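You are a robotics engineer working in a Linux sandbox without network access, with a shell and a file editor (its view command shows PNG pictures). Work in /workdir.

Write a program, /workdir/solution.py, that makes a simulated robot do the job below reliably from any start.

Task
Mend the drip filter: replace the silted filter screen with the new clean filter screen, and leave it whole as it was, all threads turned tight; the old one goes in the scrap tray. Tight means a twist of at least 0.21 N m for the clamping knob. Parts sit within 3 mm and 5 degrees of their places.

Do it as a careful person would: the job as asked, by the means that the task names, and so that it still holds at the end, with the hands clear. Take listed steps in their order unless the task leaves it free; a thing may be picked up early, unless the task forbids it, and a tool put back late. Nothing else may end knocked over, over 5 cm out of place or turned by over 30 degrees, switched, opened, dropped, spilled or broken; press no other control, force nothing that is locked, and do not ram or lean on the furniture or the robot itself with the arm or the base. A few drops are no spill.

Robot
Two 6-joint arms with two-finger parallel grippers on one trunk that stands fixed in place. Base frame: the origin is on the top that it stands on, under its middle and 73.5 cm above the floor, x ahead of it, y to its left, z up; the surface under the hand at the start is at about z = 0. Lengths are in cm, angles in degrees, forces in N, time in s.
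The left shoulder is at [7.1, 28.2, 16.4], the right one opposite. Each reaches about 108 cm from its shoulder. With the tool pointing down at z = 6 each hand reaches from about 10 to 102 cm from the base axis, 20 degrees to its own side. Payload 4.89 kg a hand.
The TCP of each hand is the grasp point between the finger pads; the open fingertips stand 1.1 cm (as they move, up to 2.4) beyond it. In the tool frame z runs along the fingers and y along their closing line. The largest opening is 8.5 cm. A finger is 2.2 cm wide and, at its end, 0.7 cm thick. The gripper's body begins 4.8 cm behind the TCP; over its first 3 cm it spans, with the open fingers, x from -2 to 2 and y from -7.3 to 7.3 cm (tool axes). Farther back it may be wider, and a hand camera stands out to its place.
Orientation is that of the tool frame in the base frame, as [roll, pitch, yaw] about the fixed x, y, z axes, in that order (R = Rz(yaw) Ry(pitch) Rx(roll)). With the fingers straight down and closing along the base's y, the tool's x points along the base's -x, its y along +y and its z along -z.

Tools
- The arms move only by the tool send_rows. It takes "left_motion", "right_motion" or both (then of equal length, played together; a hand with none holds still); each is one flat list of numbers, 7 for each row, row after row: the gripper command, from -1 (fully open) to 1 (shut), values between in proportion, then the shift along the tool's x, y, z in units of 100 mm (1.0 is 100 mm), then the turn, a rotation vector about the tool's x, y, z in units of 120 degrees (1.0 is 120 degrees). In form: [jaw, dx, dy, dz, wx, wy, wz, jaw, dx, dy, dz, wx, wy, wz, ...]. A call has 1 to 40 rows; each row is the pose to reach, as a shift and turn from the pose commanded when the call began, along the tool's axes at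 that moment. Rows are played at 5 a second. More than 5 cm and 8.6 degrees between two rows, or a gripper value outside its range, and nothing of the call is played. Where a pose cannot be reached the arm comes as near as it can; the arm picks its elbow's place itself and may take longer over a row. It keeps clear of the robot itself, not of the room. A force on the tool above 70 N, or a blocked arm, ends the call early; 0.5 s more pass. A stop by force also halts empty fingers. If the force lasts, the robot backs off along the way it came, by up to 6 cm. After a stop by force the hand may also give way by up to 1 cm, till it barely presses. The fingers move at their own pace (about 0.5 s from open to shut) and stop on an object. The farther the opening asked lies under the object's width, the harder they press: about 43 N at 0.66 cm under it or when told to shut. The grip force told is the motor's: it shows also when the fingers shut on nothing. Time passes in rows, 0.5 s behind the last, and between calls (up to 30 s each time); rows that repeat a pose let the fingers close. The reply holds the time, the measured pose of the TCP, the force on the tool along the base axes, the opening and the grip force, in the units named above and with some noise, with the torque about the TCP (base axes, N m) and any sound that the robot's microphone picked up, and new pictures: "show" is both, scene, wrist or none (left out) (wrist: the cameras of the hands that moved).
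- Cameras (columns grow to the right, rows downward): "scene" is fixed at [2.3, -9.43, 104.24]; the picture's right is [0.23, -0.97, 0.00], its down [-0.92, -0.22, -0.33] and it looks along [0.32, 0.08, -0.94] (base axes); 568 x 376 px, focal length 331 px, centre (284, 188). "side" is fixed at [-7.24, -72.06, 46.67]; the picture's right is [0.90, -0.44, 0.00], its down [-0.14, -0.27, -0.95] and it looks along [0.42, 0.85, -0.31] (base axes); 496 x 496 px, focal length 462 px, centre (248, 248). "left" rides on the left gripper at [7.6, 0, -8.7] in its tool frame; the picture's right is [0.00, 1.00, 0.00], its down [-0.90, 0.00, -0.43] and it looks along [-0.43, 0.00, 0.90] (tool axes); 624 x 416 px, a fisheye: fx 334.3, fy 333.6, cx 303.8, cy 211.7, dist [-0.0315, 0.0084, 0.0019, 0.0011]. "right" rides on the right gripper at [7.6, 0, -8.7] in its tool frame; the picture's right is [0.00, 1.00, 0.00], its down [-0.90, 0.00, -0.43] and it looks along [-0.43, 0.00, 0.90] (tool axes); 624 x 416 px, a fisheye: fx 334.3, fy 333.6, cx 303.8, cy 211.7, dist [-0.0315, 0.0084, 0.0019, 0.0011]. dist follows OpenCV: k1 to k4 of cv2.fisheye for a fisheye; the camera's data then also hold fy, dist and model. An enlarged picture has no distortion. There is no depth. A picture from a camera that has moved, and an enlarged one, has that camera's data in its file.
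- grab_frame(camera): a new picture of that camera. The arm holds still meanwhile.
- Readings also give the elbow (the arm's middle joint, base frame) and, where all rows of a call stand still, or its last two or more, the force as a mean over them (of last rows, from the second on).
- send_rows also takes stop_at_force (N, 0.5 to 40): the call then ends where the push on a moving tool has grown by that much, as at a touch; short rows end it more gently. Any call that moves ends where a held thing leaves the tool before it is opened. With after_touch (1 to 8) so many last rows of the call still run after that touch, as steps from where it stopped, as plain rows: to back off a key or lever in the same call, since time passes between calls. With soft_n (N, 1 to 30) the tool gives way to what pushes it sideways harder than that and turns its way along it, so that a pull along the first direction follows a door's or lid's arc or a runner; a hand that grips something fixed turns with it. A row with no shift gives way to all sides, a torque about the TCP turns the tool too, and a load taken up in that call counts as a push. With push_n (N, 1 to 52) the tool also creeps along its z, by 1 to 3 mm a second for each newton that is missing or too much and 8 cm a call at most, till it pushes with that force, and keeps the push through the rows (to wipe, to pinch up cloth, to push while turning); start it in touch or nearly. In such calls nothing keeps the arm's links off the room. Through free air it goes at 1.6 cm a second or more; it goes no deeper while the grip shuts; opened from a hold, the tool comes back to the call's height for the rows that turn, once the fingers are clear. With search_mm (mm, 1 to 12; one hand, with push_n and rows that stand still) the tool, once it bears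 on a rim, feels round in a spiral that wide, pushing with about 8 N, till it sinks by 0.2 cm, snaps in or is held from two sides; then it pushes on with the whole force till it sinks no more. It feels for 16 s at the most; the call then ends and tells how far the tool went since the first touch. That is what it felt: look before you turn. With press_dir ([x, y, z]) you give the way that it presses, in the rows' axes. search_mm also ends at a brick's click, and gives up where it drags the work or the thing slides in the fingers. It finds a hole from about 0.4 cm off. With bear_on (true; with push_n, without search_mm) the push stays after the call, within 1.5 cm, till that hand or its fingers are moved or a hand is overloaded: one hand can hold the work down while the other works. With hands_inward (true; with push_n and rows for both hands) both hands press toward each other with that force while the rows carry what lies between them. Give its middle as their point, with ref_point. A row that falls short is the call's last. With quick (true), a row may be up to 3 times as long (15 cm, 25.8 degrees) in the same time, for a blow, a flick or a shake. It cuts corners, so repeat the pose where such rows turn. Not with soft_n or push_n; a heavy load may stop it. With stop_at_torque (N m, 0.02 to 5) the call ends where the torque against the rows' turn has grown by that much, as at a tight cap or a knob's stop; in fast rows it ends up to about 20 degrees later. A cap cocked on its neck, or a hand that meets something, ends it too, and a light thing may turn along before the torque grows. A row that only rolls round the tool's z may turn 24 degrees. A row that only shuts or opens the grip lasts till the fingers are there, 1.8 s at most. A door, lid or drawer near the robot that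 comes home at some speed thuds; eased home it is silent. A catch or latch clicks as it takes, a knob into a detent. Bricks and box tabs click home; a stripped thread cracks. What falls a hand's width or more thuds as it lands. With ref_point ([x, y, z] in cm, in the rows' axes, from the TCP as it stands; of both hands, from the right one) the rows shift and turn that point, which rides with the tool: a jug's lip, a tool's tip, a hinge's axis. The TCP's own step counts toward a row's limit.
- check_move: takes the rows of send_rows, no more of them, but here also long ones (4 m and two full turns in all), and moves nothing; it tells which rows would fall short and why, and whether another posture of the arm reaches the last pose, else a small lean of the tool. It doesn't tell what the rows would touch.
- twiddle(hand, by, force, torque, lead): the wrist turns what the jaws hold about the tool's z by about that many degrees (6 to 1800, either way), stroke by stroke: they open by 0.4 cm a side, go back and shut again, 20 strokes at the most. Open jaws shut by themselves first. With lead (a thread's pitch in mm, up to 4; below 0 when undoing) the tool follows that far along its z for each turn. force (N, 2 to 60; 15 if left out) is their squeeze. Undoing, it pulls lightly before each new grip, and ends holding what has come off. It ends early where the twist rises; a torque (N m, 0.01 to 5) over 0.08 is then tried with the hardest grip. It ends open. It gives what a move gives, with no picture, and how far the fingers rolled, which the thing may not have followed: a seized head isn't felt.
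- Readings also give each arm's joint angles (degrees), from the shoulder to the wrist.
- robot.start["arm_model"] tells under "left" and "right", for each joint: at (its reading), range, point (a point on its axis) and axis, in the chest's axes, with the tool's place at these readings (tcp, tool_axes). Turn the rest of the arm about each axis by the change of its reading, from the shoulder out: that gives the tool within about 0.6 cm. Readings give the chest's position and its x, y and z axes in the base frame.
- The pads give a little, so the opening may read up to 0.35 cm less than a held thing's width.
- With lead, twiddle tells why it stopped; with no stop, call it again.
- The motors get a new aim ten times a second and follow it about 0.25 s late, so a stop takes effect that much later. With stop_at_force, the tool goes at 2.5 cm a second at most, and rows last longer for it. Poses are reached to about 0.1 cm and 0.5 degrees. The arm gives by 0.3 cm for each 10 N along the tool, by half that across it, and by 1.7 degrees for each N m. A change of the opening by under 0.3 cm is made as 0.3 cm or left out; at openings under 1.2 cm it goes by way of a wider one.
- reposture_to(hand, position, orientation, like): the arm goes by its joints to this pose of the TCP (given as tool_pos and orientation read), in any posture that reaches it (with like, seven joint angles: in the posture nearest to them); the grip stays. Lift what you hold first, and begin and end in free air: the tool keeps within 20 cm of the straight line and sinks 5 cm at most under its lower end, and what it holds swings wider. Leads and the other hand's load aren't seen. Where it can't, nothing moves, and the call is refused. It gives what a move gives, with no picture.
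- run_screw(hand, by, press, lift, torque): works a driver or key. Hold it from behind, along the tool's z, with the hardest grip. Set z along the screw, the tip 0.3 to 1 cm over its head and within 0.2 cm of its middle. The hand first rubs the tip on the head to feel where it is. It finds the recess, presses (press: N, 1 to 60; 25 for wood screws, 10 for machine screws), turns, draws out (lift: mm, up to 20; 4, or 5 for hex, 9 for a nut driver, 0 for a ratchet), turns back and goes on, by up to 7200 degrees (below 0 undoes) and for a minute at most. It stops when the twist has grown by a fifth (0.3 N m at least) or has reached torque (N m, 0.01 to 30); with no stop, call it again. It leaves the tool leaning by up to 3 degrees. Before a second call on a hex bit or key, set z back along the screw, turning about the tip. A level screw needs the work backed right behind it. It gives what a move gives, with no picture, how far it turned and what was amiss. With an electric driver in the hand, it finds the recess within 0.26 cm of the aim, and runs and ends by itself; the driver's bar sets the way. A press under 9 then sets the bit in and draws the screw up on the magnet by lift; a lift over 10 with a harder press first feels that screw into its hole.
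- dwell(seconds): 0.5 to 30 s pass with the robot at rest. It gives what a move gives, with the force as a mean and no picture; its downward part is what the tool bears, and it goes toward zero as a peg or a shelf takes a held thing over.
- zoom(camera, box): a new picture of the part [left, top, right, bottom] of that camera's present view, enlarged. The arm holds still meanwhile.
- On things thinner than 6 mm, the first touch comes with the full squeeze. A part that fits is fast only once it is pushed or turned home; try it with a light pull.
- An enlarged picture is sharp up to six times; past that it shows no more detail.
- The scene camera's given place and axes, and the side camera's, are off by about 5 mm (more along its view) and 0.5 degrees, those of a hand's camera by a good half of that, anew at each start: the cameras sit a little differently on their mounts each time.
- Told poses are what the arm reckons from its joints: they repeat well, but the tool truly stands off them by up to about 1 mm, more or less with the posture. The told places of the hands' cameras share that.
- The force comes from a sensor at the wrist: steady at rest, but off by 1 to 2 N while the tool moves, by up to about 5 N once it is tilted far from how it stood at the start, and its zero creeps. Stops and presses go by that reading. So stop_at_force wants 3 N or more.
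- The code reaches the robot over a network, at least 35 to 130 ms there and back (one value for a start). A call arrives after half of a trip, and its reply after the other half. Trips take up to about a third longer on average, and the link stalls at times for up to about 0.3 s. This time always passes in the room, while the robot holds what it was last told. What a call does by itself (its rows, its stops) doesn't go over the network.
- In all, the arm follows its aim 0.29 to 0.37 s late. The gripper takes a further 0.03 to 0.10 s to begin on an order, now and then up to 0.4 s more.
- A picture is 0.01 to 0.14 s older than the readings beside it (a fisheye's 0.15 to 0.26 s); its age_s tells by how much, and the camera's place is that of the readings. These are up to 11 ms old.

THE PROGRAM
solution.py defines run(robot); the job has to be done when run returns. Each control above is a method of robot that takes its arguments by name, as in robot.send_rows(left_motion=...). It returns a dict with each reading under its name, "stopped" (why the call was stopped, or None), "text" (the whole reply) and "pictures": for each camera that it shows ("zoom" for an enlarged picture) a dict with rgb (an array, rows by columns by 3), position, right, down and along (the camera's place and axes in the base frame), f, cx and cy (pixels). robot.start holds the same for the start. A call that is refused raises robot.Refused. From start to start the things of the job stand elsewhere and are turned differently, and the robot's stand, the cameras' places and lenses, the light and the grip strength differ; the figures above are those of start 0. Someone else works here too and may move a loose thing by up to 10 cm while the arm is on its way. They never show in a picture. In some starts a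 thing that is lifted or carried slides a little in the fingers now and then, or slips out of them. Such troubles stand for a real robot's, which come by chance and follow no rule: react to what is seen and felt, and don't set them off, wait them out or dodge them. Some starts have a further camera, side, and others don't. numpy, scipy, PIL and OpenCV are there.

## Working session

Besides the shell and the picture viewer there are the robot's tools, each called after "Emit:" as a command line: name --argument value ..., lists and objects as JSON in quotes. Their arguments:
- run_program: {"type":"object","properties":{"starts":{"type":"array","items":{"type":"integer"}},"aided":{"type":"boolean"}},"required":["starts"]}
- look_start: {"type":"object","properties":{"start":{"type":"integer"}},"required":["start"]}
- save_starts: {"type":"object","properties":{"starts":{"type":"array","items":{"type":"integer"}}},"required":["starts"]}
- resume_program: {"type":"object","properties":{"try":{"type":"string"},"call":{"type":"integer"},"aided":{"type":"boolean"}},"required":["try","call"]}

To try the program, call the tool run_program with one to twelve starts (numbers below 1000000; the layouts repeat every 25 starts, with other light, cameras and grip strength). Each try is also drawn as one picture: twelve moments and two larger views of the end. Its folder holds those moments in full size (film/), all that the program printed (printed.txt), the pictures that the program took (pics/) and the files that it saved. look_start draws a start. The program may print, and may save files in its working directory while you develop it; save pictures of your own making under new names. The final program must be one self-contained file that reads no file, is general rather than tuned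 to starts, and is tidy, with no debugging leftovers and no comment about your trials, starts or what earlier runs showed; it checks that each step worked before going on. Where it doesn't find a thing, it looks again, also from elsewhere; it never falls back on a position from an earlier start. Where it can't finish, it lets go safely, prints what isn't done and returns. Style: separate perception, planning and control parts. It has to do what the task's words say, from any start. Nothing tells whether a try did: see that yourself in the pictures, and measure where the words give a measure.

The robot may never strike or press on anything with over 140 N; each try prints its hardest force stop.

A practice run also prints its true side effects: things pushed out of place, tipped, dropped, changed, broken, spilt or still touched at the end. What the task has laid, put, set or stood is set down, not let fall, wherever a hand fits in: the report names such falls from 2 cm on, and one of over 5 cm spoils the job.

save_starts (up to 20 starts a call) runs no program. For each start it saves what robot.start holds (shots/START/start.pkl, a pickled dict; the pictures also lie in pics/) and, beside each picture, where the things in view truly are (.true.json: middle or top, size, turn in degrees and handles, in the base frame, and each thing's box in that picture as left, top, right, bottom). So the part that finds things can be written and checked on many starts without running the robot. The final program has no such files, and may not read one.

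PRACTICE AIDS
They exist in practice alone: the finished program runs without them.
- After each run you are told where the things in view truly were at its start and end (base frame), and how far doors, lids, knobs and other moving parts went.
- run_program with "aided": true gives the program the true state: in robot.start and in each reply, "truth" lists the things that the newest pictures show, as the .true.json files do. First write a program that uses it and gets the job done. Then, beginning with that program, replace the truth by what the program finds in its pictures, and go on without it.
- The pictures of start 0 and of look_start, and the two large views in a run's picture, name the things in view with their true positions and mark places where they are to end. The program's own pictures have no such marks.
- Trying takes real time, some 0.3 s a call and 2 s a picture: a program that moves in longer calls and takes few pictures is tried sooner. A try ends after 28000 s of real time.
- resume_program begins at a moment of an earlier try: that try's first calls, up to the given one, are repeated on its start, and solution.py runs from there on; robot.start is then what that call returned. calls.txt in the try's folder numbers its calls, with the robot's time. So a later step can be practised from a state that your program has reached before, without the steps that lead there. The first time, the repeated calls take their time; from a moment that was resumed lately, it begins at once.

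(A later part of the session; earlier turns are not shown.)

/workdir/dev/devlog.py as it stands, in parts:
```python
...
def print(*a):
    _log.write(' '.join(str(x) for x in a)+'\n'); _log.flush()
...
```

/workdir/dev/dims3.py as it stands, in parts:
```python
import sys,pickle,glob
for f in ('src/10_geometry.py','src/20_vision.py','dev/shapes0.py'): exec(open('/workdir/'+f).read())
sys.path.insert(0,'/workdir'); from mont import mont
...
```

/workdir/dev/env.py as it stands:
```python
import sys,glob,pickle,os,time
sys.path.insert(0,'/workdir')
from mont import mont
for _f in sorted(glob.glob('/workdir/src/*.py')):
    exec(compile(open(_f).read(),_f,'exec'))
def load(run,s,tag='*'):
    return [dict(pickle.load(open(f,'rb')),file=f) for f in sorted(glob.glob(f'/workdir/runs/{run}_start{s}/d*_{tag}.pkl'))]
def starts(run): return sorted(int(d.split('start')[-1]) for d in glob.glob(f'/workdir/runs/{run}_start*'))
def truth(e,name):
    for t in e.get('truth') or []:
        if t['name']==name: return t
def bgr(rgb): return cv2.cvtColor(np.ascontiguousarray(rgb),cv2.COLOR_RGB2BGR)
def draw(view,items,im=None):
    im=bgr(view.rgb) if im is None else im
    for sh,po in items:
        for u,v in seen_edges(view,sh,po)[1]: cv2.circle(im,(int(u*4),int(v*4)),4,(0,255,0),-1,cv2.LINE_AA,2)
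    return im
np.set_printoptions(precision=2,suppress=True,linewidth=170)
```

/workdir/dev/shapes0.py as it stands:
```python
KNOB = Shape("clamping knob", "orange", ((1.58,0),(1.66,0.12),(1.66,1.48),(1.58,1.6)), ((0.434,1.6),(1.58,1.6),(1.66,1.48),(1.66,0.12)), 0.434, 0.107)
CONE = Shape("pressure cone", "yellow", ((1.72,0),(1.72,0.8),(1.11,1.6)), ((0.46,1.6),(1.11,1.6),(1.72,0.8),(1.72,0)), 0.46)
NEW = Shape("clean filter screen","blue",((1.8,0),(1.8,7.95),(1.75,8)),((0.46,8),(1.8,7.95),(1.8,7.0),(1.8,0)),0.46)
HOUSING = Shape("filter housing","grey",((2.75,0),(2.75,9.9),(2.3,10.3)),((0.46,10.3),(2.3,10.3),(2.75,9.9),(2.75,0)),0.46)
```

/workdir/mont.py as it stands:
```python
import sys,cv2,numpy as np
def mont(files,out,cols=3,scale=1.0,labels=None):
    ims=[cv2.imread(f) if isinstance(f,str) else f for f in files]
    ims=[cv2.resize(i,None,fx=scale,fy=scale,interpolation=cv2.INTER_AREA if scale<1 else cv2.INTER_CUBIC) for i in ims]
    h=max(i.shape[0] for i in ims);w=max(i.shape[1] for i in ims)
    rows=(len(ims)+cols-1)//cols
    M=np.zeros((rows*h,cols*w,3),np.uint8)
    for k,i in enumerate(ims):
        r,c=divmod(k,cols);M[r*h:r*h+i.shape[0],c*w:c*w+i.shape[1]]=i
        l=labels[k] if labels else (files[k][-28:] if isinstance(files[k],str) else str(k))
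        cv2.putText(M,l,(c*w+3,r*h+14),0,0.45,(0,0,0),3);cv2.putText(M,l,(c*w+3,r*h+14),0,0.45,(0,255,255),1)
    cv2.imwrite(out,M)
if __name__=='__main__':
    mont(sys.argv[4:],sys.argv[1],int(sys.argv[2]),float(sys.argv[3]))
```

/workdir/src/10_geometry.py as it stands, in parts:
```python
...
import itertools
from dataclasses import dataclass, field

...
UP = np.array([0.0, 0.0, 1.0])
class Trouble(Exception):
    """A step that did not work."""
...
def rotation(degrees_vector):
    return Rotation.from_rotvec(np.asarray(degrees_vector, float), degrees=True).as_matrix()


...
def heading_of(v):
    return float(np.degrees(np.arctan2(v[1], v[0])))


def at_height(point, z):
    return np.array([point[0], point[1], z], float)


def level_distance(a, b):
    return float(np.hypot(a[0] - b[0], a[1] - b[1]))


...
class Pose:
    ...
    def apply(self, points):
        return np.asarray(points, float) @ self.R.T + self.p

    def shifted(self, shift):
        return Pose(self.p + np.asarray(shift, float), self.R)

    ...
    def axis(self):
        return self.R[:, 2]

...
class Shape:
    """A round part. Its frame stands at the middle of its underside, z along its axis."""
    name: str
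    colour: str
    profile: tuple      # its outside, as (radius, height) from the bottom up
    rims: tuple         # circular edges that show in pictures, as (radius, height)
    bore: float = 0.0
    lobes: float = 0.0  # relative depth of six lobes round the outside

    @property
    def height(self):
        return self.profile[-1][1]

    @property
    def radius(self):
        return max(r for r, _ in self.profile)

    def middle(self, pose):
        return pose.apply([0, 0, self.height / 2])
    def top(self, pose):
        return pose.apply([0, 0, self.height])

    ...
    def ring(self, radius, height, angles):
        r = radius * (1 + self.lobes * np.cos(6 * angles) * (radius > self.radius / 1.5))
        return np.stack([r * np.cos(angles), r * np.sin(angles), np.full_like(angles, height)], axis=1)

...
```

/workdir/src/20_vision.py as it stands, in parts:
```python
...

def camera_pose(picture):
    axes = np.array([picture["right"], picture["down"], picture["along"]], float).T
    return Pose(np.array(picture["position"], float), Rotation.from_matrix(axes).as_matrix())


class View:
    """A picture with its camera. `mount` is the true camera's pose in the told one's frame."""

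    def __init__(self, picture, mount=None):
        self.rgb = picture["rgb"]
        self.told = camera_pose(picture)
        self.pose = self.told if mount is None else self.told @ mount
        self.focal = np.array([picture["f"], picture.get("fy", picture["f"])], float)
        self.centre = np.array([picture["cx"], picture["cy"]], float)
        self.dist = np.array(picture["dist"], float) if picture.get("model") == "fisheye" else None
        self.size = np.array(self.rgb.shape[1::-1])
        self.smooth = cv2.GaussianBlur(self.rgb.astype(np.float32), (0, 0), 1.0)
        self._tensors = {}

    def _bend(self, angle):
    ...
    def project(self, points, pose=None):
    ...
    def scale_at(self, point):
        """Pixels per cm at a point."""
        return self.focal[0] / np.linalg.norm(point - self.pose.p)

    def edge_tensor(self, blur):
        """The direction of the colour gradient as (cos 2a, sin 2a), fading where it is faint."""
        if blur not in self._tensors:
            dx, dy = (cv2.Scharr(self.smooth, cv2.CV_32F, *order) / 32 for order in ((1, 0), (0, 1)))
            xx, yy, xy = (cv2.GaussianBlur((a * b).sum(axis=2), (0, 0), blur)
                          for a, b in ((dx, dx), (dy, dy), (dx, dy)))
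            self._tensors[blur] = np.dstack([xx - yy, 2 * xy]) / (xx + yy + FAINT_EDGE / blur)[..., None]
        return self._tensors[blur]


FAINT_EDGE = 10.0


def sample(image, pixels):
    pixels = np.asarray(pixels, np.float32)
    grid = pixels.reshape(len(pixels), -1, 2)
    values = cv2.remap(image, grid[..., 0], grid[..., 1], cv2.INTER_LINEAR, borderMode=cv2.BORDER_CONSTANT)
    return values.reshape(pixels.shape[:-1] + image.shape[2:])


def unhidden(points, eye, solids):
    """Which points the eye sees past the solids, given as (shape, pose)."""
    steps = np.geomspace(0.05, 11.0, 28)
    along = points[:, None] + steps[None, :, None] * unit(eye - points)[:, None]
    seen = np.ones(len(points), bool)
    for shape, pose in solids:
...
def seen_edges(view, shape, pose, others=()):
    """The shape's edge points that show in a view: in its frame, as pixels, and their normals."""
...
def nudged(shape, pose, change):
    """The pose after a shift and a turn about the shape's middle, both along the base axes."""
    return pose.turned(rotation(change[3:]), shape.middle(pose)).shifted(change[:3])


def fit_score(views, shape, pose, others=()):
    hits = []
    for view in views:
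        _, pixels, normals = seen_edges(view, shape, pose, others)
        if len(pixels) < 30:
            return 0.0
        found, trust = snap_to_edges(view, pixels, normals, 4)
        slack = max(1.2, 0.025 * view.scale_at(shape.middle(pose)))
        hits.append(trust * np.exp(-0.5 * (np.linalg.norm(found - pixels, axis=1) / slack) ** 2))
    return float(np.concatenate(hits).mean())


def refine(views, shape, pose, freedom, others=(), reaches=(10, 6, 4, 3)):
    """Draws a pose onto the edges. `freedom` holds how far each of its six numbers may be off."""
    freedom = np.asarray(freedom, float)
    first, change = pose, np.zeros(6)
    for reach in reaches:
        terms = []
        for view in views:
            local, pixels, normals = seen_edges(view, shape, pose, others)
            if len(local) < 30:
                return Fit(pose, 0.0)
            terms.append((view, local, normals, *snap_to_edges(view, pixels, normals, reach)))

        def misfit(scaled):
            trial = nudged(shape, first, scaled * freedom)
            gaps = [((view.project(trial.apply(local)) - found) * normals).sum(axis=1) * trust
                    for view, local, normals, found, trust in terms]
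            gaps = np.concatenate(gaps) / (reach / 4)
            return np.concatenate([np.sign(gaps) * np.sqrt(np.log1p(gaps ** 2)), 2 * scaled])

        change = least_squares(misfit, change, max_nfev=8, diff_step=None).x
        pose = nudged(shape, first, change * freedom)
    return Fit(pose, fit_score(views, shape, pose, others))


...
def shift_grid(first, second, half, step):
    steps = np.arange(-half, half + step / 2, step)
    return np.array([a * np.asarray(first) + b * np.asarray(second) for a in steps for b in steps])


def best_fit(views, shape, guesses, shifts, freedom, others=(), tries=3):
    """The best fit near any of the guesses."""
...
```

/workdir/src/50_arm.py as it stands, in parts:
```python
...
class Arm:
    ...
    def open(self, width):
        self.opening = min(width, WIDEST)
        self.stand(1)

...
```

```bash
cd /workdir; python3 - <<'E'
import re
s=open('src/10_geometry.py').read()
s=s.replace('''    bore: float = 0.0
    lobes: float = 0.0  # relative depth of six lobes round the outside
''','''    bore: float = 0.0
    seat: float = 0.0   # height of its underside when it is in its place
    grip: float = 0.0   # how far over its underside the TCP holds it
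    lobes: float = 0.0  # relative depth of six lobes round the outside
''')
s=s[:s.index('#SHAPES')]+'''KNOB = Shape("clamping knob", "orange", ((1.66, 0), (1.70, 0.38), (1.68, 1.48), (1.60, 1.6)),
             ((0.432, 1.6), (1.60, 1.6), (1.70, 0.38)), bore=0.432, seat=16.7, grip=2.55, lobes=0.107)
HOUSING = Shape("housing", "dark", ((2.796, 0), (2.812, 9.89), (2.408, 10.3)),
                ((0.473, 10.3), (2.408, 10.3), (2.812, 9.89), (2.796, 0)), bore=0.473, seat=6.4, grip=8.2)
CONE = Shape("pressure cone", "yellow", ((1.703, 0), (1.703, 0.896), (1.102, 1.6)),
             ((0.463, 1.6), (1.102, 1.6), (1.703, 0.896), (1.703, 0)), bore=0.463, seat=14.4, grip=2.5)
CLEAN, SILTED = (Shape(name, colour, ((1.79, 0), (1.80, 7.94), (1.76, 8)),
                       ((0.459, 8), (1.80, 7.94), (1.794, 6.835), (1.79, 0)), bore=0.459, seat=6.4, grip=7.5)
                 for name, colour in (("clean screen", "blue"), ("silted screen", "brown")))
ROD = Shape("rod", "pale", ((0.39, 0), (0.39, 11.41), (0.30, 11.5)), ((0.30, 11.5), (0.39, 11.41)), seat=6.4)
CUP = Shape("cup of the filter head", "dark", ((3.4, 0), (3.4, 1.5)), ((3.4, 1.5), (2.95, 1.5)), bore=2.95, seat=6.4)
KNOB_BORE = replace(KNOB, rims=KNOB.rims[:1])

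ROD_TIP = ROD.seat + ROD.height
PITCH = 0.125
BOARD_TOP, PLATE_TOP, TRAY_FLOOR, TRAY_RIM = 0.9, 1.4, 1.3, 3.4
PLATE_HALF, TRAY_HALF = np.array([10.5, 5.5]), np.array([6.5, 5.5])
PIPE_HEIGHT, PIPE_REACH, COLLAR_PLACE, COLLAR_RADIUS = 4.3, 11.4, 7.2, 1.7
LEAFLET_SIZE = np.array([19.3, 42.0, 26.5])


'''
s=s.replace('import dataclass, field','import dataclass, field, replace')
open('src/10_geometry.py','w').write(s)

s=open('src/20_vision.py').read()
s=s.replace('''    def __init__(self, picture, mount=None):
        self.rgb = picture["rgb"]
''','''    def __init__(self, picture, mount=None, gain=1.0):
        self.rgb, self.gain = picture["rgb"], gain
''')
s=s.replace('''        self._tensors = {}
''','''        self._tensors, self._colours = {}, {}
''')
s=s.replace('''        return self._tensors[blur]


FAINT_EDGE = 10.0
''','''        return self._tensors[blur]

    def colour(self, name):
        """For each pixel, how well it matches a named colour, from 0 to 1."""
        if name not in self._colours:
            hsv = cv2.cvtColor((self.smooth * self.gain / 255).astype(np.float32), cv2.COLOR_RGB2HSV)
            hsv[..., 0] = (hsv[..., 0] + 60) % 360 - 60
            match = np.ones(hsv.shape[:2], np.float32)
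            for channel, (low, high), soft in zip(cv2.split(hsv), COLOURS[name], (5, 0.1, 0.1)):
                match *= np.clip(0.5 + np.minimum(channel - low, high - channel) / soft, 0, 1)
            self._colours[name] = match
        return self._colours[name]
''')
s=s.replace('''def camera_pose(picture):''','''FAINT_EDGE = 10.0
WOOD_RGB = np.array([205.0, 175.0, 113.0])
COLOURS = {  # ranges of hue, saturation and value, once the board's wood shows as WOOD_RGB
    "wood": ((32, 54), (0.25, 0.68), (0.35, 2)),
    "blue": ((195, 245), (0.25, 2), (0.12, 2)),
    "red": ((-20, 12), (0.45, 2), (0.2, 2)),
    "orange": ((11, 33), (0.55, 2), (0.42, 2)),
    "yellow": ((43, 66), (0.72, 2), (0.3, 2)),
    "brown": ((5, 42), (0.3, 2), (-1, 0.42)),
    "dark": ((-90, 330), (-1, 0.36), (-1, 0.56)),
    "pale": ((-90, 330), (-1, 0.2), (0.45, 2)),
}


def camera_pose(picture):''')
s=s.replace('''    """The pose after a shift and a turn about the shape's middle, both along the base axes."""
    return pose.turned(rotation(change[3:]), shape.middle(pose)).shifted(change[:3])''','''    """The pose after a shift along the base's axes and a turn about the shape's own."""
    return pose.turned(rotation(pose.R @ change[3:]), shape.middle(pose)).shifted(change[:3])''')
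s=s.replace('''    _, pixels, normals = seen_edges(view, shape, pose, others)
    if len(pixels) < 30:
        return []
    points = pose.apply(seen_edges(view, shape, pose, others)[0])
    moved = view.project(points[None] + shifts[:, None])''','''    local, _, normals = seen_edges(view, shape, pose, others)
    if len(local) < 30:
        return []
    moved = view.project(pose.apply(local)[None] + shifts[:, None])''')
s=s.replace('max_nfev=8, diff_step=None','max_nfev=8')
open('src/20_vision.py','w').write(s)
E
cat > src/30_things.py <<'E'
# ======================================================================================
# Perception: the things on the bench
# ======================================================================================

BENCH = ((4.0, 64.0), (-48.0, 66.0))  # where things are looked for: the ranges of x and y


def grid(xs, ys, z=0.0):
    return np.array([(x, y, z) for x in xs for y in ys], float)


def bench_grid(step):
    return grid(*(np.arange(low, high, step) for low, high in BENCH))


def white_balance(view):
    """The gain that gives the board, the commonest warm colour on the bench, its known look."""
    colours = sample(view.smooth, view.project(bench_grid(1.0)))
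    hue, saturation, _ = cv2.cvtColor(colours[None] / 255, cv2.COLOR_RGB2HSV)[0].T
    warm = colours[(hue > 20) & (hue < 52) & (saturation > 0.28)]
    if len(warm) < 200:
        raise Trouble("the board is not in view")
    return WOOD_RGB / np.median(warm, axis=0)


def largest_patch(view, colour, z, step=0.4):
    """The points of the bench, at that height, that make up the largest patch of a colour."""
    xs, ys = (np.arange(low, high, step) for low, high in BENCH)
    points = grid(xs, ys, z).reshape(len(xs), len(ys), 3)
    mask = (sample(view.colour(colour), view.project(points)) > 0.5).astype(np.uint8)
    count, labels = cv2.connectedComponents(cv2.morphologyEx(mask, cv2.MORPH_OPEN, np.ones((3, 3))))
    if count < 2:
        return points[:0, 0]
    return points[labels == 1 + np.bincount(labels.ravel())[1:].argmax()]


def find_board(view):
    """The board's middle and half sizes."""
    patch = largest_patch(view, "wood", BOARD_TOP)
    if len(patch) < 5000:
        raise Trouble("the board is not in view")
    middle, size, yaw = cv2.minAreaRect(patch[:, :2].astype(np.float32))
    return Pose(at_height(middle, 0), rotation(yaw * UP)), np.array(size) / 2


def match_plan(view, plan, places, yaws):
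    """Scores a plan of (colour, weight, points) at each place; returns the scores and best yaws."""
    scores = [sum(weight * sample(view.colour(colour), view.project(places[:, None] + turned)).mean(axis=1)
                  for colour, weight, points in plan for turned in [points @ rotation(yaw * UP).T])
              for yaw in yaws]
    return np.max(scores, axis=0), np.asarray(yaws)[np.argmax(scores, axis=0)]


def find_plan(view, plan, least):
    """Where a thing stands that looks the same after half a turn; None if it is not in view."""
    places = bench_grid(1.25)
    scores, yaws = match_plan(view, plan, places, np.arange(0, 180, 12))
    best = scores.argmax()
    places = places[best] + shift_grid([1, 0, 0], [0, 1, 0], 2.0, 0.2)
    scores, yaws = match_plan(view, plan, places, yaws[best] + np.arange(-14, 15, 2))
    if scores.max() < least:
        return None
    near_best = scores > scores.max() - 0.01
    return Pose(places[near_best].mean(axis=0), rotation(yaws[near_best].mean() * UP))


def frame_of(half, z):
    """Points round a rectangle."""
    steps = np.linspace(-1, 1, 7)
    return np.concatenate([grid(steps * half[0], (-half[1], half[1]), z), grid((-half[0], half[0]), steps * half[1], z)])


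def mirrored(values):
    return [sign * value for value in values for sign in (-1, 1)]


HEAD_PLAN = (
    ("blue", 0.4, grid(mirrored([COLLAR_PLACE - 0.6, COLLAR_PLACE, COLLAR_PLACE + 0.6]), (-1.1, 0, 1.1), PIPE_HEIGHT + 0.6)),
    ("pale", 0.6, grid(np.linspace(-9.8, 9.8, 9), mirrored([3.8, 4.9]), PLATE_TOP)),
    ("pale", -0.5, frame_of(PLATE_HALF + 0.9, BOARD_TOP)),
)
TRAY_PLAN = (
    ("red", 1.0, frame_of(TRAY_HALF - 0.6, TRAY_RIM)),
    ("red", -0.6, frame_of(TRAY_HALF + 0.7, TRAY_RIM)),
)


E
cat > dev/t1.py <<'E'
exec(open('/workdir/dev/env.py').read())
ims=[]
for s in starts('009'):
    E=load('009',s,'survey')+load('009',s,'overscreen'); g=white_balance(View(E[0]['pic']))
    T={t['name']:t for e in E for t in e['truth']}
    b,h=find_board(View(E[0]['pic'],None,g)); B=T.get('filter parts board')
    out=[s,'board',b.p[:2]-B['centre'][:2] if B else None,h]
    for e in E[:3]:
        v=View(e['pic'],None,g); out.append('|')
        for plan,n in ((HEAD_PLAN,'filter head'),(TRAY_PLAN,'filter scrap')):
            p=find_plan(v,plan,0); t=T[n]; sc=match_plan(v,plan,p.p[None],[heading_of(p.R[:,0])])[0][0]
            out+=['%.1f/%.0f/%.2f'%(level_distance(p.p,t.get('centre') or t['top']),(heading_of(p.R[:,0])-t['yaw']+90)%180-90,sc)]
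    print(*out)
    if s in (5,23,17):
        v=View(E[0]['pic'],None,g); ims.append(bgr(np.clip(v.rgb*g,0,255).astype(np.uint8)))
        PAL=dict(wood=(60,120,160),blue=(255,0,0),red=(0,0,255),orange=(0,140,255),yellow=(0,255,255),brown=(120,0,120),dark=(90,90,90),pale=(255,255,255))
        ims.append(np.clip(sum(v.colour(k)[...,None]*np.array(c) for k,c in PAL.items()),0,255).astype(np.uint8))
mont(ims,'v/a.png',2,1.0)
E
time python3 dev/t1.py
```

```text
4 board [ 0.21 -0.12] [16.91 42.68] | 0.1/0/0.90 0.4/0/1.00 | 13.4/-4/0.54 0.4/-1/1.00 | 0.3/-1/0.87 0.8/0/1.00
5 board [ 0.11 -0.29] [17.14 43.32] | 0.2/0/0.99 0.3/-0/1.00 | 0.1/-1/0.66 0.1/1/0.99 | 0.8/-3/0.70 0.8/-1/0.92
9 board [0.1 0.1] [17.28 43.61] | 0.2/0/0.96 0.3/-2/1.00 | 0.3/-1/0.61 0.3/-1/1.00 | 1.2/0/0.74 0.6/-3/0.79
11 board [-0.33 -0.  ] [16.9  42.71] | 0.4/0/0.93 0.1/0/1.00 | 0.4/0/0.56 0.3/-1/1.00 | 0.5/0/0.68 0.8/0/0.99
13 board [-0.52  0.17] [43.09 17.04] | 0.7/0/0.98 0.6/0/1.00 | 0.4/-0/0.48 0.8/1/0.67 | 0.6/-0/0.55 5.5/-3/0.58
14 board [ 0.2  -0.02] [42.47 16.84] | 0.2/0/0.93 0.3/0/1.00 | 0.3/-2/0.68 0.2/-1/1.00 | 0.3/-1/0.90 1.1/1/0.96
15 board [-0.62 -0.48] [16.94 42.71] | 0.7/-1/0.83 0.7/-1/1.00 | 0.7/-1/0.50 0.9/-1/1.00 | 0.9/-1/0.92 0.9/1/1.00
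17 board [ 0.1  -0.34] [42.79 16.9 ] | 0.1/0/0.89 0.1/-0/1.00 | 0.2/-2/0.57 0.2/-0/1.00 | 0.4/0/0.86 0.2/0/0.89
18 board [-0.31  0.31] [43.24 17.21] | 0.2/-1/0.97 0.5/0/0.99 | 0.2/-2/0.65 0.4/0/0.79 | 0.9/-3/0.59 2.4/-1/0.74
21 board [0.2  0.47] [43.05 17.11] | 0.7/1/0.72 0.5/0/1.00 | 0.7/-1/0.66 0.4/-2/1.00 | 0.3/0/0.62 1.3/0/0.92
22 board [-0.2   0.08] [17.  42.9] | 0.0/0/1.00 0.3/-2/1.00 | 0.5/0/0.73 0.1/-1/1.00 | 0.7/0/0.54 0.7/1/0.84
23 board [ 0.1  -0.08] [16.99 43.05] | 0.2/-1/0.87 0.2/0/1.00 | 0.3/-1/0.62 0.3/0/1.00 | 0.7/-1/0.70 0.9/1/0.96
real	0m22.951s
user	0m22.960s
sys	0m0.923s
```

View /workdir/v/a.png

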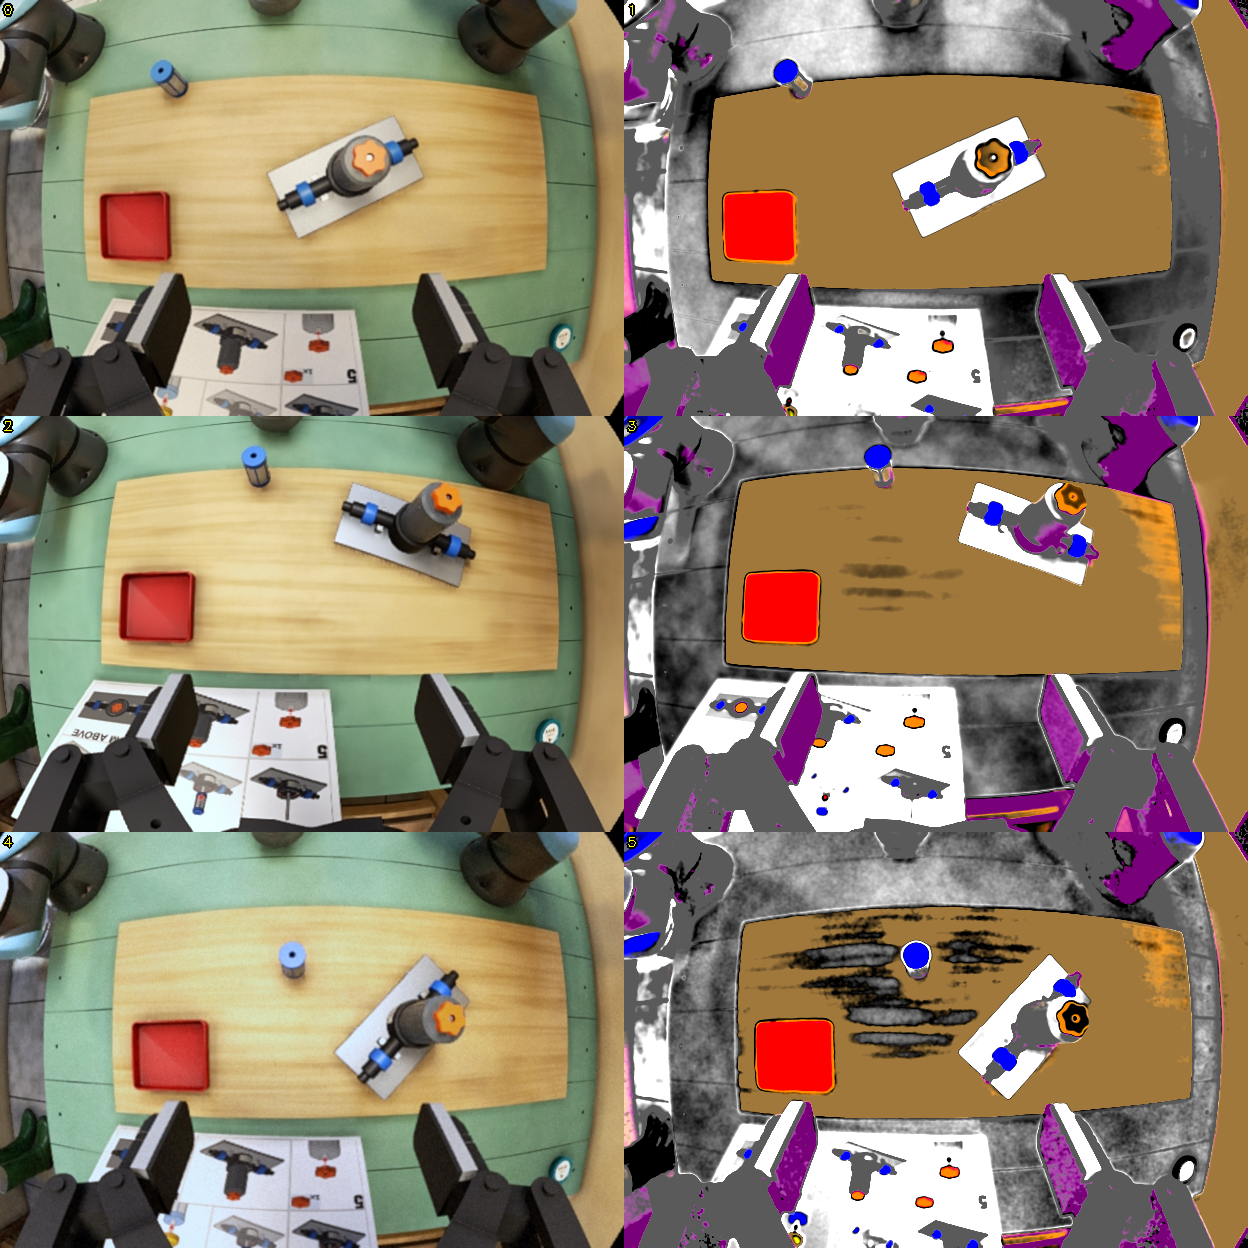

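```bash
cd /workdir; python3 - <<'E'
s=open('src/20_vision.py').read()
a=s.index('COLOURS = {'); b=s.index('def camera_pose')
s=s[:a]+'''COLOURS = {  # ranges of hue, saturation and value, once the board's wood shows as WOOD_RGB
    "wood": [((31, 68), (0.17, 0.68), (0.35, 2))],
    "green": [((78, 170), (0.10, 0.6), (0.25, 2))],
    "blue": [((195, 245), (0.25, 2), (0.12, 2))],
    "red": [((-20, 12), (0.45, 2), (0.2, 2))],
    "orange": [((11, 30), (0.4, 2), (0.42, 2)), ((11, 41), (0.68, 2), (0.5, 2))],
    "yellow": [((43, 66), (0.7, 2), (0.3, 2))],
    "brown": [((5, 42), (0.3, 2), (-1, 0.42))],
    "dark": [((-90, 330), (-1, 0.12), (-1, 0.58)), ((-90, 70), (-1, 0.36), (-1, 0.5)), ((-90, 330), (-1, 2), (-1, 0.2))],
    "pale": [((-90, 330), (-1, 0.11), (0.45, 2)), ((-90, 70), (-1, 0.18), (0.45, 2)), ((180, 330), (-1, 0.22), (0.45, 2))],
}


'''+s[b:]
s=s.replace('''            match = np.ones(hsv.shape[:2], np.float32)
            for channel, (low, high), soft in zip(cv2.split(hsv), COLOURS[name], (5, 0.1, 0.1)):
                match *= np.clip(0.5 + np.minimum(channel - low, high - channel) / soft, 0, 1)
            self._colours[name] = match
''','''            depths = [np.minimum(hsv - low, high - hsv) for low, high in np.transpose(COLOURS[name], (0, 2, 1))]
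            matches = np.clip(0.5 + np.array(depths) / (5, 0.08, 0.1), 0, 1).prod(axis=-1)
            self._colours[name] = matches.max(axis=0).astype(np.float32)
''')
open('src/20_vision.py','w').write(s)
E
cat >> src/30_things.py <<'E'
def find_leaflet(view, board_end):
    """The middle of the front foot of the pale leaflet behind the board, and its half width."""
    points = grid(np.arange(board_end, board_end + 16, 0.4), np.arange(*BENCH[1], 0.4))
    points = points[sample(view.colour("pale"), view.project(points)) > 0.5]
    if len(points) < 600:
        return None
    front = np.percentile(points[:, 0], 4)
    right, left = np.percentile(points[points[:, 0] < front + 4, 1], (1, 99))
    return np.array([front - 0.5, (left + right) / 2, 0]), max(left - right, LEAFLET_SIZE[1]) / 2


def spins(shape):
    return range(0, 60, 12) if shape.lobes else (0,)


def colour_share(view, shape, pose):
    """How much of the shape's top and its rim has the shape's colour."""
    angles = np.linspace(0, 2 * np.pi, 24, endpoint=False)
    points = np.concatenate([shape.ring(share * shape.radius, shape.height, angles) for share in (0.4, 0.55)])
    return float(sample(view.colour(shape.colour), view.project(pose.apply(points))).mean())


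def fit_standing(views, shape, near, reach, z_freedom=0.0, others=()):
    """An upright shape within `reach` of a place."""
    guesses = [Pose(np.asarray(near, float), rotation(spin * UP)) for spin in spins(shape)]
    step = max(0.06, min(4.0 / views[0].scale_at(shape.top(guesses[0])), 0.3), reach / 20)
    shifts = shift_grid([1, 0, 0], [0, 1, 0], reach, step)
    return best_fit(views, shape, guesses, shifts, (0.5, 0.5, z_freedom, 0, 0, 10 * bool(shape.lobes)), others)


def fit_held(view, shape, tool, expected):
    """A part in the fingers, which may have slid along the pads or swung between them."""
    spin = 10 * bool(shape.lobes)
    shifts = shift_grid(tool.R[:, 0], tool.R[:, 2], 1.5, 0.1)
    guesses = [Pose(expected.p, expected.R @ rotation(s * UP)) for s in spins(shape)]
    straight = best_fit([view], shape, guesses, shifts, (0.3, 0.3, 0.3, 0, 0, spin))
    guesses = [straight.pose.turned(rotation(swing * tool.R[:, 1]), tool.p) for swing in (0, -4, 4, -9, 9, -15, 15)]
    swung = best_fit([view], shape, guesses, shifts, (0.3, 0.3, 0.3, 4, 4, spin))
    return straight, swung


E
cat > dev/t2.py <<'E'
exec(open('/workdir/dev/env.py').read())
import dev.dims3 as d3
E
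cat dev/dims3.py | head -30; python3 -c "
import pickle; print(pickle.load(open('/workdir/dev/cal.pkl','rb')))"; python3 dev/t1.py
```

```text
import sys,pickle,glob
for f in ('src/10_geometry.py','src/20_vision.py','dev/shapes0.py'): exec(open('/workdir/'+f).read())
sys.path.insert(0,'/workdir'); from mont import mont
from dims import load
CAL=pickle.load(open('/workdir/dev/cal.pkl','rb'))
def mount(x): return Pose(x[:3],Rotation.from_rotvec(x[3:6]).as_matrix().T)
def draw(v,shape,pose,others=()):
    im=v.rgb[:,:,::-1].copy()
    for u in seen_edges(v,shape,pose,others)[1]: cv2.circle(im,tuple(np.round(u*8).astype(int)),12,(0,255,0),-1,cv2.LINE_AA,3)
    return im
if __name__=='__main__':
  ims=[]
  for shape,tags in ((KNOB,('cal','table_knob','hand_knob','hand_knob2')),(CONE,('table_cone','hand_cone','on_cone')),(NEW,('table_screen','hand_screen2')),(HOUSING,('table_housing','hand_housing','hand_housing2'))):
    items=[]
    for s in (18,2):
        for t in tags:
            for e in load(s,t)[:2]:
                v=View(e['pic'],mount(CAL[s])); T=[q for q in e['truth'] if q['name']==shape.name][0]
                g=shape.posed(T['centre'],UP,T['yaw'])
                f=best_fit([v],shape,[g],shift_grid([1,0,0],[0,1,0],.4,.05),[.3,.3,.02,.2,.2,3])
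                if f.score>0.2: items.append([v,f.pose,g])
    n=len(shape.rims)
    for it in range(5):
        reach=(10,8,6,4,3)[it]; terms=[]
        ang=(np.arange(72)+.5)*2*np.pi/72
        for v,pose,g in items:
            local,_=shape.edges(); l,px,nr=seen_edges(v,shape,pose); idx=[np.abs(local-q).sum(1).argmin() for q in l]
            terms.append((idx,nr,*snap_to_edges(v,px,nr,reach)))
        r0=np.array(shape.rims); free=np.array([[1,0 if h in(shape.height,0) else 1] for r,h in shape.rims])
        def mk(x): return Shape(shape.name,'',shape.profile,tuple(map(tuple,r0+free*x[:2*n].reshape(n,2))),shape.bore,shape.lobes)
{2: array([-9.67474387e-02,  1.51592438e-01, -1.96896144e-01,  1.51894973e-03,
        3.14683479e-03, -1.26311213e-03,  2.82446934e+01,  1.18832345e+01,
        4.32028797e-01]), 5: array([ 2.76512991e-01, -1.13868645e-01,  4.27105955e-01, -7.10025451e-03,
        1.37582406e-02,  1.64716357e-03,  3.40522862e+01,  1.19306344e+01,
        4.33834010e-01]), 13: array([ 5.27824754e-02, -6.87418815e-02,  1.44521498e-02,  2.67984677e-02,
        5.68300822e-03, -1.48157887e-03,  3.84761267e+01,  8.44490826e+00,
        4.38070737e-01]), 18: array([-3.27275102e-02, -1.53471990e-01,  1.83328311e-01,  6.06763980e-03,
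        1.40693133e-03,  4.48460701e-03,  3.68039510e+01,  5.52528997e+00,
        4.33690230e-01])}
4 board [ 0.17 -0.11] [17.1  42.88] | 0.1/1/0.89 0.4/0/1.00 | 13.5/-4/0.53 0.4/-1/1.00 | 0.4/-1/0.87 0.8/0/1.00
5 board [ 0.12 -0.33] [17.36 43.54] | 0.2/0/0.98 0.3/-0/1.00 | 0.1/-1/0.64 0.1/1/0.99 | 0.8/-3/0.70 0.8/-1/0.92
9 board [0.09 0.11] [17.39 43.76] | 0.2/0/0.97 0.3/-2/1.00 | 0.3/-2/0.60 0.3/-1/1.00 | 1.2/0/0.75 0.6/-3/0.79
11 board [-0.3  -0.16] [17.03 42.86] | 0.4/0/0.93 0.1/0/1.00 | 0.4/0/0.54 0.3/-1/1.00 | 0.5/0/0.68 0.8/0/0.99
13 board [-0.48  0.12] [43.29 17.26] | 0.6/0/0.98 0.6/0/1.00 | 0.4/-0/0.48 0.8/1/0.67 | 0.6/-0/0.55 5.5/-3/0.58
14 board [ 0.17 -0.03] [42.75 16.95] | 0.2/0/0.93 0.3/0/1.00 | 0.5/-4/0.69 0.2/-1/1.00 | 0.3/-1/0.90 1.1/1/0.96
15 board [-0.57 -0.53] [17.04 42.91] | 0.7/-1/0.83 0.7/-1/1.00 | 0.6/-2/0.49 0.9/-1/1.00 | 0.8/-0/0.92 0.9/1/1.00
17 board [ 0.07 -0.31] [43.01 17.02] | 0.1/0/0.89 0.1/-0/1.00 | 0.3/-2/0.57 0.2/-0/1.00 | 0.5/0/0.86 0.2/0/0.89
18 board [-0.27  0.25] [43.43 17.34] | 0.2/-1/0.98 0.5/0/0.99 | 0.1/-2/0.64 0.4/0/0.79 | 0.9/-3/0.59 2.4/-1/0.74
21 board [0.33 0.47] [43.23 17.22] | 0.7/1/0.71 0.5/0/1.00 | 0.7/-1/0.64 0.4/-2/1.00 | 0.3/0/0.63 1.3/0/0.92
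22 board [-0.15  0.11] [17.11 43.19] | 0.0/0/1.00 0.3/-2/1.00 | 0.5/0/0.73 0.1/-1/1.00 | 0.7/0/0.55 0.7/1/0.84
23 board [ 0.18 -0.01] [17.18 43.19] | 0.2/-1/0.86 0.2/0/1.00 | 0.4/-2/0.59 0.3/0/1.00 | 0.7/-1/0.71 0.9/1/0.96
```

```bash
cd /workdir; cat > dev/t2.py <<'E'
exec(open('/workdir/dev/env.py').read())
CAL=pickle.load(open('/workdir/dev/cal.pkl','rb'))
def mount(x): return Pose(x[:3],Rotation.from_rotvec(x[3:6]).as_matrix().T)
SH=dict(knob=KNOB,cone=CONE,housing=HOUSING,screen=CLEAN,silted=SILTED)
TN=dict(knob='clamping knob',cone='pressure cone',housing='filter housing',screen='clean filter screen',silted='silted filter screen')
ims=[];lab=[]
for s in (18,2,13):
    g=white_balance(View(pickle.load(open(f'shots/{s}/start.pkl','rb'))['pictures']['left']))
    for e in load('008',s):
        tag=e['file'].split('/')[-1][5:-4]; v=View(e['pic'],mount(CAL[s]),g); kind,*r=tag.split('_'); t0=time.time()
        if kind in('table','on','on2'):
            n=r[0]; sh=SH[n]; T=truth(e,TN[n])
            if not T: continue
            p=np.array(T['centre'])-[0,0,sh.height/2]; p[2]=0.9 if kind=='table' else sh.seat
            f=fit_standing([v],sh,p+[.7,-.5,0],1.5,0.3)
            neg=[round(fit_standing([v],o,at_height(p,0.9 if kind=='table' else o.seat),1.5,0.3).score,2) for o in (KNOB,CONE,HOUSING,CLEAN)]
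            print(s,tag,f.pose.p-p,'%.2f col %.2f'%(f.score,colour_share(v,sh,f.pose)),neg)
        elif kind=='hand':
            n=r[0].rstrip('2'); sh=SH[n]; T=truth(e,TN[n]); tool=Pose(e['pos'],e['R'])
            if not T: continue
            a,b=fit_held(v,sh,tool,Pose(tool.p-[0,0,sh.grip]))
            print(s,tag,sh.middle(a.pose)-T['centre'],'%.2f'%a.score,sh.middle(b.pose)-T['centre'],'%.2f'%b.score,np.round(np.degrees(b.pose.axis[:2]),1),T['tilt'],'col %.2f'%colour_share(v,sh,a.pose),'%.1fs'%(time.time()-t0))
            if s==18: ims.append(draw(v,[(sh,b.pose)])); lab.append(tag)
        elif kind=='rod':
            p=at_height(truth(e,'filter head')['centre'],6.4)
            f=fit_standing([v],ROD,p+[.1,-.1,0],0.3); c=fit_standing([v],CUP,p+[.1,-.1,0],1); w=fit_standing([v],ROD,p+[.4,-.5,0],1.2)
            print(s,tag,f.pose.p[:2],'%.2f'%f.score,'wide',w.pose.p[:2]-f.pose.p[:2],'%.2f'%w.score,'cup',c.pose.p[:2],'%.2f'%c.score,CAL[s][6:8])
            if s==18: ims.append(draw(v,[(ROD,f.pose),(CUP,c.pose)])); lab.append(tag)
mont(ims,'v/a.png',4,0.7,lab)
E
python3 dev/t2.py | sed -E 's/ +/ /g'
```

```text
18 hand_knob [-0.02 -0.1 0.02] 0.79 [-0.03 -0.1 0.03] 0.79 [0.4 0. ] 0 col 1.00 0.3s
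18 rod_housing [36.77 5.52] 0.86 wide [-0. -0.] 0.87 cup [36.11 4.71] 0.10 [36.8 5.53]
18 on_housing [ 0.04 -0.04 -0.06] 0.63 col 0.90 [0.25, 0.12, 0.63, 0.14]
18 hand_housing [ 0.07 -0.04 -0.01] 0.78 [ 0.06 -0.02 -0.01] 0.81 [ 0.1 -0.2] 0 col 0.70 0.2s
18 rod_cone [36.81 5.54] 0.84 wide [-0. 0.] 0.84 cup [36.82 5.57] 0.69 [36.8 5.53]
18 on_cone [ 0.04 -0.06 -0.03] 0.75 col 0.81 [0.35, 0.76, 0.24, 0.48]
18 hand_cone [ 0.03 -0.11 -0.03] 0.86 [ 0.03 -0.11 -0.04] 0.87 [-0.1 -0.2] 0 col 0.98 0.2s
18 rod_silted [36.79 5.54] 0.91 wide [-0. 0.] 0.91 cup [36.81 5.57] 0.85 [36.8 5.53]
18 on_silted [ 0.05 -0.02 0.01] 0.74 col 0.82 [0.21, 0.26, 0.19, 0.74]
18 hand_silted [ 0.05 -0.09 -0.05] 0.77 [ 0.05 -0.08 -0.05] 0.78 [-0.1 -0.1] 0 col 1.00 0.2s
18 rod_bare [36.8 5.53] 0.86 wide [-0. 0.] 0.86 cup [36.82 5.57] 0.76 [36.8 5.53]
18 table_screen [ 0.06 -0.12 -0.01] 0.94 col 1.00 [0.29, 0.29, 0.1, 0.93]
18 rod_for_screen [36.8 5.55] 0.87 wide [-0. -0.] 0.87 cup [36.8 5.59] 0.64 [36.8 5.53]
18 hand_screen2 [ 0.05 -0.11 0. ] 0.77 [ 0.05 -0.11 -0.01] 0.79 [0.1 0.1] 0 col 1.00 0.2s
18 on2_screen [ 0.03 -0.01 -0.04] 0.74 col 0.90 [0.22, 0.27, 0.2, 0.74]
18 table_cone [ 0.1 -0.03 -0. ] 0.93 col 0.89 [0.49, 0.93, 0.34, 0.49]
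18 rod_for_cone [36.83 5.54] 0.88 wide [0. 0.] 0.88 cup [36.84 5.57] 0.83 [36.8 5.53]
18 hand_cone2 [ 0.1 -0.11 -0.06] 0.85 [ 0.09 -0.11 -0.05] 0.86 [ 0.3 -0.3] 0 col 0.91 0.2s
18 on2_cone [ 0.02 -0.06 -0.01] 0.76 col 0.82 [0.34, 0.77, 0.28, 0.46]
18 table_housing [ 1.61 0.56 -0.06] 0.95 col 0.69 [0.07, 0.05, 0.95, 0.08]
18 rod_for_housing [36.83 5.54] 0.80 wide [-0. -0.] 0.80 cup [36.84 5.57] 0.71 [36.8 5.53]
18 hand_housing2 [ 0.04 -0.1 -0.05] 0.76 [ 0.03 -0.09 -0.05] 0.79 [ 0.1 -0.1] 0 col 0.74 0.2s
18 on2_housing [ 0.03 -0.08 -0.1 ] 0.61 col 0.93 [0.23, 0.17, 0.6, 0.21]
18 table_knob [ 0.02 -0.06 0.16] 0.85 col 1.00 [0.85, 0.39, 0.43, 0.32]
18 rod_for_knob [36.88 5.47] 0.84 wide [-0. -0.] 0.84 cup [37.61 6.37] 0.09 [36.8 5.53]
18 hand_knob2 [ 0.05 -0.06 0.11] 0.73 [ 0.03 -0.04 0.12] 0.80 [ 0.7 -1.8] 2 col 1.00 0.3s
2 hand_knob [-0.12 -0.01 0.03] 0.78 [-0.13 -0.01 0.04] 0.79 [0.7 0. ] 0 col 0.90 0.3s
2 rod_housing [28.17 11.92] 0.88 wide [-0. 0.] 0.88 cup [28.71 11.08] 0.09 [28.24 11.88]
2 on_housing [-0.06 0.01 -0.11] 0.63 col 1.00 [0.18, 0.2, 0.63, 0.12]
2 hand_housing [-0.03 0.03 -0.01] 0.70 [-0.07 0.03 0. ] 0.78 [0.3 0. ] 0 col 0.92 0.2s
2 rod_cone [28.18 11.92] 0.84 wide [0. 0.] 0.83 cup [28.16 11.93] 0.76 [28.24 11.88]
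2 on_cone [-0.1 0.03 -0.06] 0.79 col 0.77 [0.33, 0.79, 0.26, 0.47]
2 hand_cone [-0.01 0.02 -0.03] 0.86 [-0.02 0.03 -0.03] 0.87 [ 0.3 -0.1] 0 col 0.63 0.2s
2 rod_silted [28.19 11.94] 0.88 wide [0. 0.] 0.88 cup [28.17 11.95] 0.89 [28.24 11.88]
2 on_silted [-0.13 0. 0.02] 0.72 col 0.87 [0.22, 0.25, 0.18, 0.72]
2 hand_silted [-0.09 0. -0.01] 0.71 [-0.09 0.01 -0.03] 0.74 [ 0.2 -0.1] 0 col 1.00 0.2s
2 rod_bare [28.16 11.94] 0.85 wide [-0. 0.] 0.85 cup [28.14 11.95] 0.72 [28.24 11.88]
2 table_screen [-0.06 -0.03 -0.04] 0.94 col 1.00 [0.26, 0.28, 0.13, 0.93]
2 rod_for_screen [28.19 11.93] 0.85 wide [-0. 0.] 0.85 cup [28.17 11.93] 0.74 [28.24 11.88]
2 hand_screen2 [-0.03 0.01 -0.06] 0.77 [-0.05 0.02 -0.06] 0.82 [ 0.3 -0.2] 0 col 1.00 0.2s
2 on2_screen [-0.03 0.02 -0.04] 0.77 col 0.88 [0.21, 0.37, 0.17, 0.77]
2 table_cone [-0.06 0.08 -0.01] 0.93 col 0.76 [0.48, 0.93, 0.27, 0.41]
2 rod_for_cone [28.18 11.89] 0.88 wide [0. 0.] 0.88 cup [28.17 11.9 ] 0.85 [28.24 11.88]
2 hand_cone2 [-0.05 0.02 -0.01] 0.87 [-0.06 0.02 0.01] 0.87 [ 0.5 -0. ] 0 col 0.67 0.2s
2 on2_cone [-0.05 0.04 -0.02] 0.78 col 0.78 [0.32, 0.78, 0.26, 0.49]
2 table_housing [-0.09 0.04 -0.07] 0.82 col 1.00 [0.14, 0.15, 0.81, 0.14]
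2 rod_for_housing [28.19 11.93] 0.89 wide [ 0. -0.] 0.90 cup [28.17 11.93] 0.81 [28.24 11.88]
2 hand_housing2 [-0.03 0.03 -0.06] 0.68 [-0.07 0.03 -0.05] 0.75 [0.3 0. ] 0 col 0.93 0.2s
2 on2_housing [-0.02 0.01 -0.09] 0.66 col 1.00 [0.18, 0.2, 0.67, 0.12]
2 table_knob [-0.15 0.04 0.1 ] 0.87 col 1.00 [0.88, 0.35, 0.4, 0.22]
2 rod_for_knob [28.19 11.94] 0.89 wide [-0. -0.] 0.89 cup [28.82 10.95] 0.09 [28.24 11.88]
2 hand_knob2 [-0.14 -0.07 0.05] 0.77 [-0.16 -0.08 0.07] 0.78 [0.6 0.5] 1 col 0.78 0.2s
13 hand_knob [-0.14 0.02 0.11] 0.79 [-0.1 0.03 0.08] 0.84 [-1.4 -0.2] 0 col 1.00 0.3s
13 rod_housing [38.42 8.45] 0.93 wide [0. 0.] 0.93 cup [39.22 9.14] 0.10 [38.48 8.44]
13 on_housing [ 0.14 -0.11 0.06] 0.66 col 1.00 [0.27, 0.21, 0.66, 0.16]
13 hand_housing [-0.19 -0.02 0.09] 0.62 [-0.04 -0.03 0.05] 0.86 [-1.1 0.1] 0 col 0.79 0.2s
13 rod_cone [38.53 8.46] 0.83 wide [-0. 0.] 0.82 cup [38.77 8.44] 0.86 [38.48 8.44]
13 on_cone [ 0.12 -0.05 0.01] 0.75 col 0.79 [0.35, 0.75, 0.24, 0.49]
13 hand_cone [-0.04 -0.02 0.04] 0.87 [-0.02 -0.02 0.02] 0.93 [-1.2 0.5] 0 col 0.98 0.2s
13 rod_silted [38.4 8.46] 0.95 wide [-0. 0.] 0.95 cup [38.65 8.44] 0.64 [38.48 8.44]
13 on_silted [ 0.14 -0.07 0.08] 0.61 col 0.72 [0.26, 0.37, 0.2, 0.61]
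13 hand_silted [-0.12 -0.05 0.07] 0.65 [ 0. -0.06 0.03] 0.84 [-1.2 0.2] 0 col 1.00 0.2s
13 rod_bare [38.54 8.44] 0.89 wide [-0. -0.] 0.89 cup [38.79 8.41] 0.86 [38.48 8.44]
13 table_screen [ 0.08 -0.05 0.09] 0.78 col 1.00 [0.34, 0.34, 0.1, 0.78]
13 rod_for_screen [38.49 8.45] 0.92 wide [-0. -0.] 0.92 cup [38.73 8.43] 0.86 [38.48 8.44]
13 hand_screen2 [-0.11 -0.07 0.04] 0.68 [-0.01 -0.07 0. ] 0.86 [-1. -0.] 0 col 1.00 0.2s
13 on2_screen [ 0.09 -0.07 0.04] 0.62 col 0.88 [0.31, 0.4, 0.22, 0.62]
13 table_cone [ 0.09 -0.1 0.03] 0.87 col 0.88 [0.43, 0.87, 0.33, 0.39]
13 rod_for_cone [38.41 8.48] 0.91 wide [0. 0.] 0.91 cup [38.66 8.44] 0.57 [38.48 8.44]
13 hand_cone2 [ 1.08 -27.03 16.24] 0.13 [ 0.18 -27.03 16.67] 0.35 [ 8.3 -0.3] 0 col 0.00 0.2s
13 on2_cone [ 0.7 -0.5 0. ] 0.00 col 0.00 [0.0, 0.0, 0.0, 0.0]
13 table_housing [-0.03 -0.1 0.04] 0.75 col 1.00 [0.17, 0.17, 0.75, 0.15]
13 rod_for_housing [38.57 8.5 ] 0.93 wide [-0. -0.] 0.93 cup [38.81 8.47] 0.86 [38.48 8.44]
13 hand_housing2 [-0.18 -0.08 0.02] 0.65 [-0.04 -0.1 -0.02] 0.85 [-1. 0.2] 0 col 0.84 0.2s
13 on2_housing [ 0.07 -0.1 0.01] 0.63 col 1.00 [0.2, 0.24, 0.63, 0.13]
13 table_knob [ 0.02 -0.1 0.26] 0.80 col 1.00 [0.8, 0.41, 0.41, 0.26]
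13 rod_for_knob [38.42 8.48] 0.90 wide [0. 0.] 0.90 cup [39.09 7.72] 0.09 [38.48 8.44]
13 hand_knob2 [-0.09 -0.06 0.14] 0.75 [-0.06 -0.04 0.12] 0.83 [-1.5 -1.3] 1 col 1.00 0.3s
```

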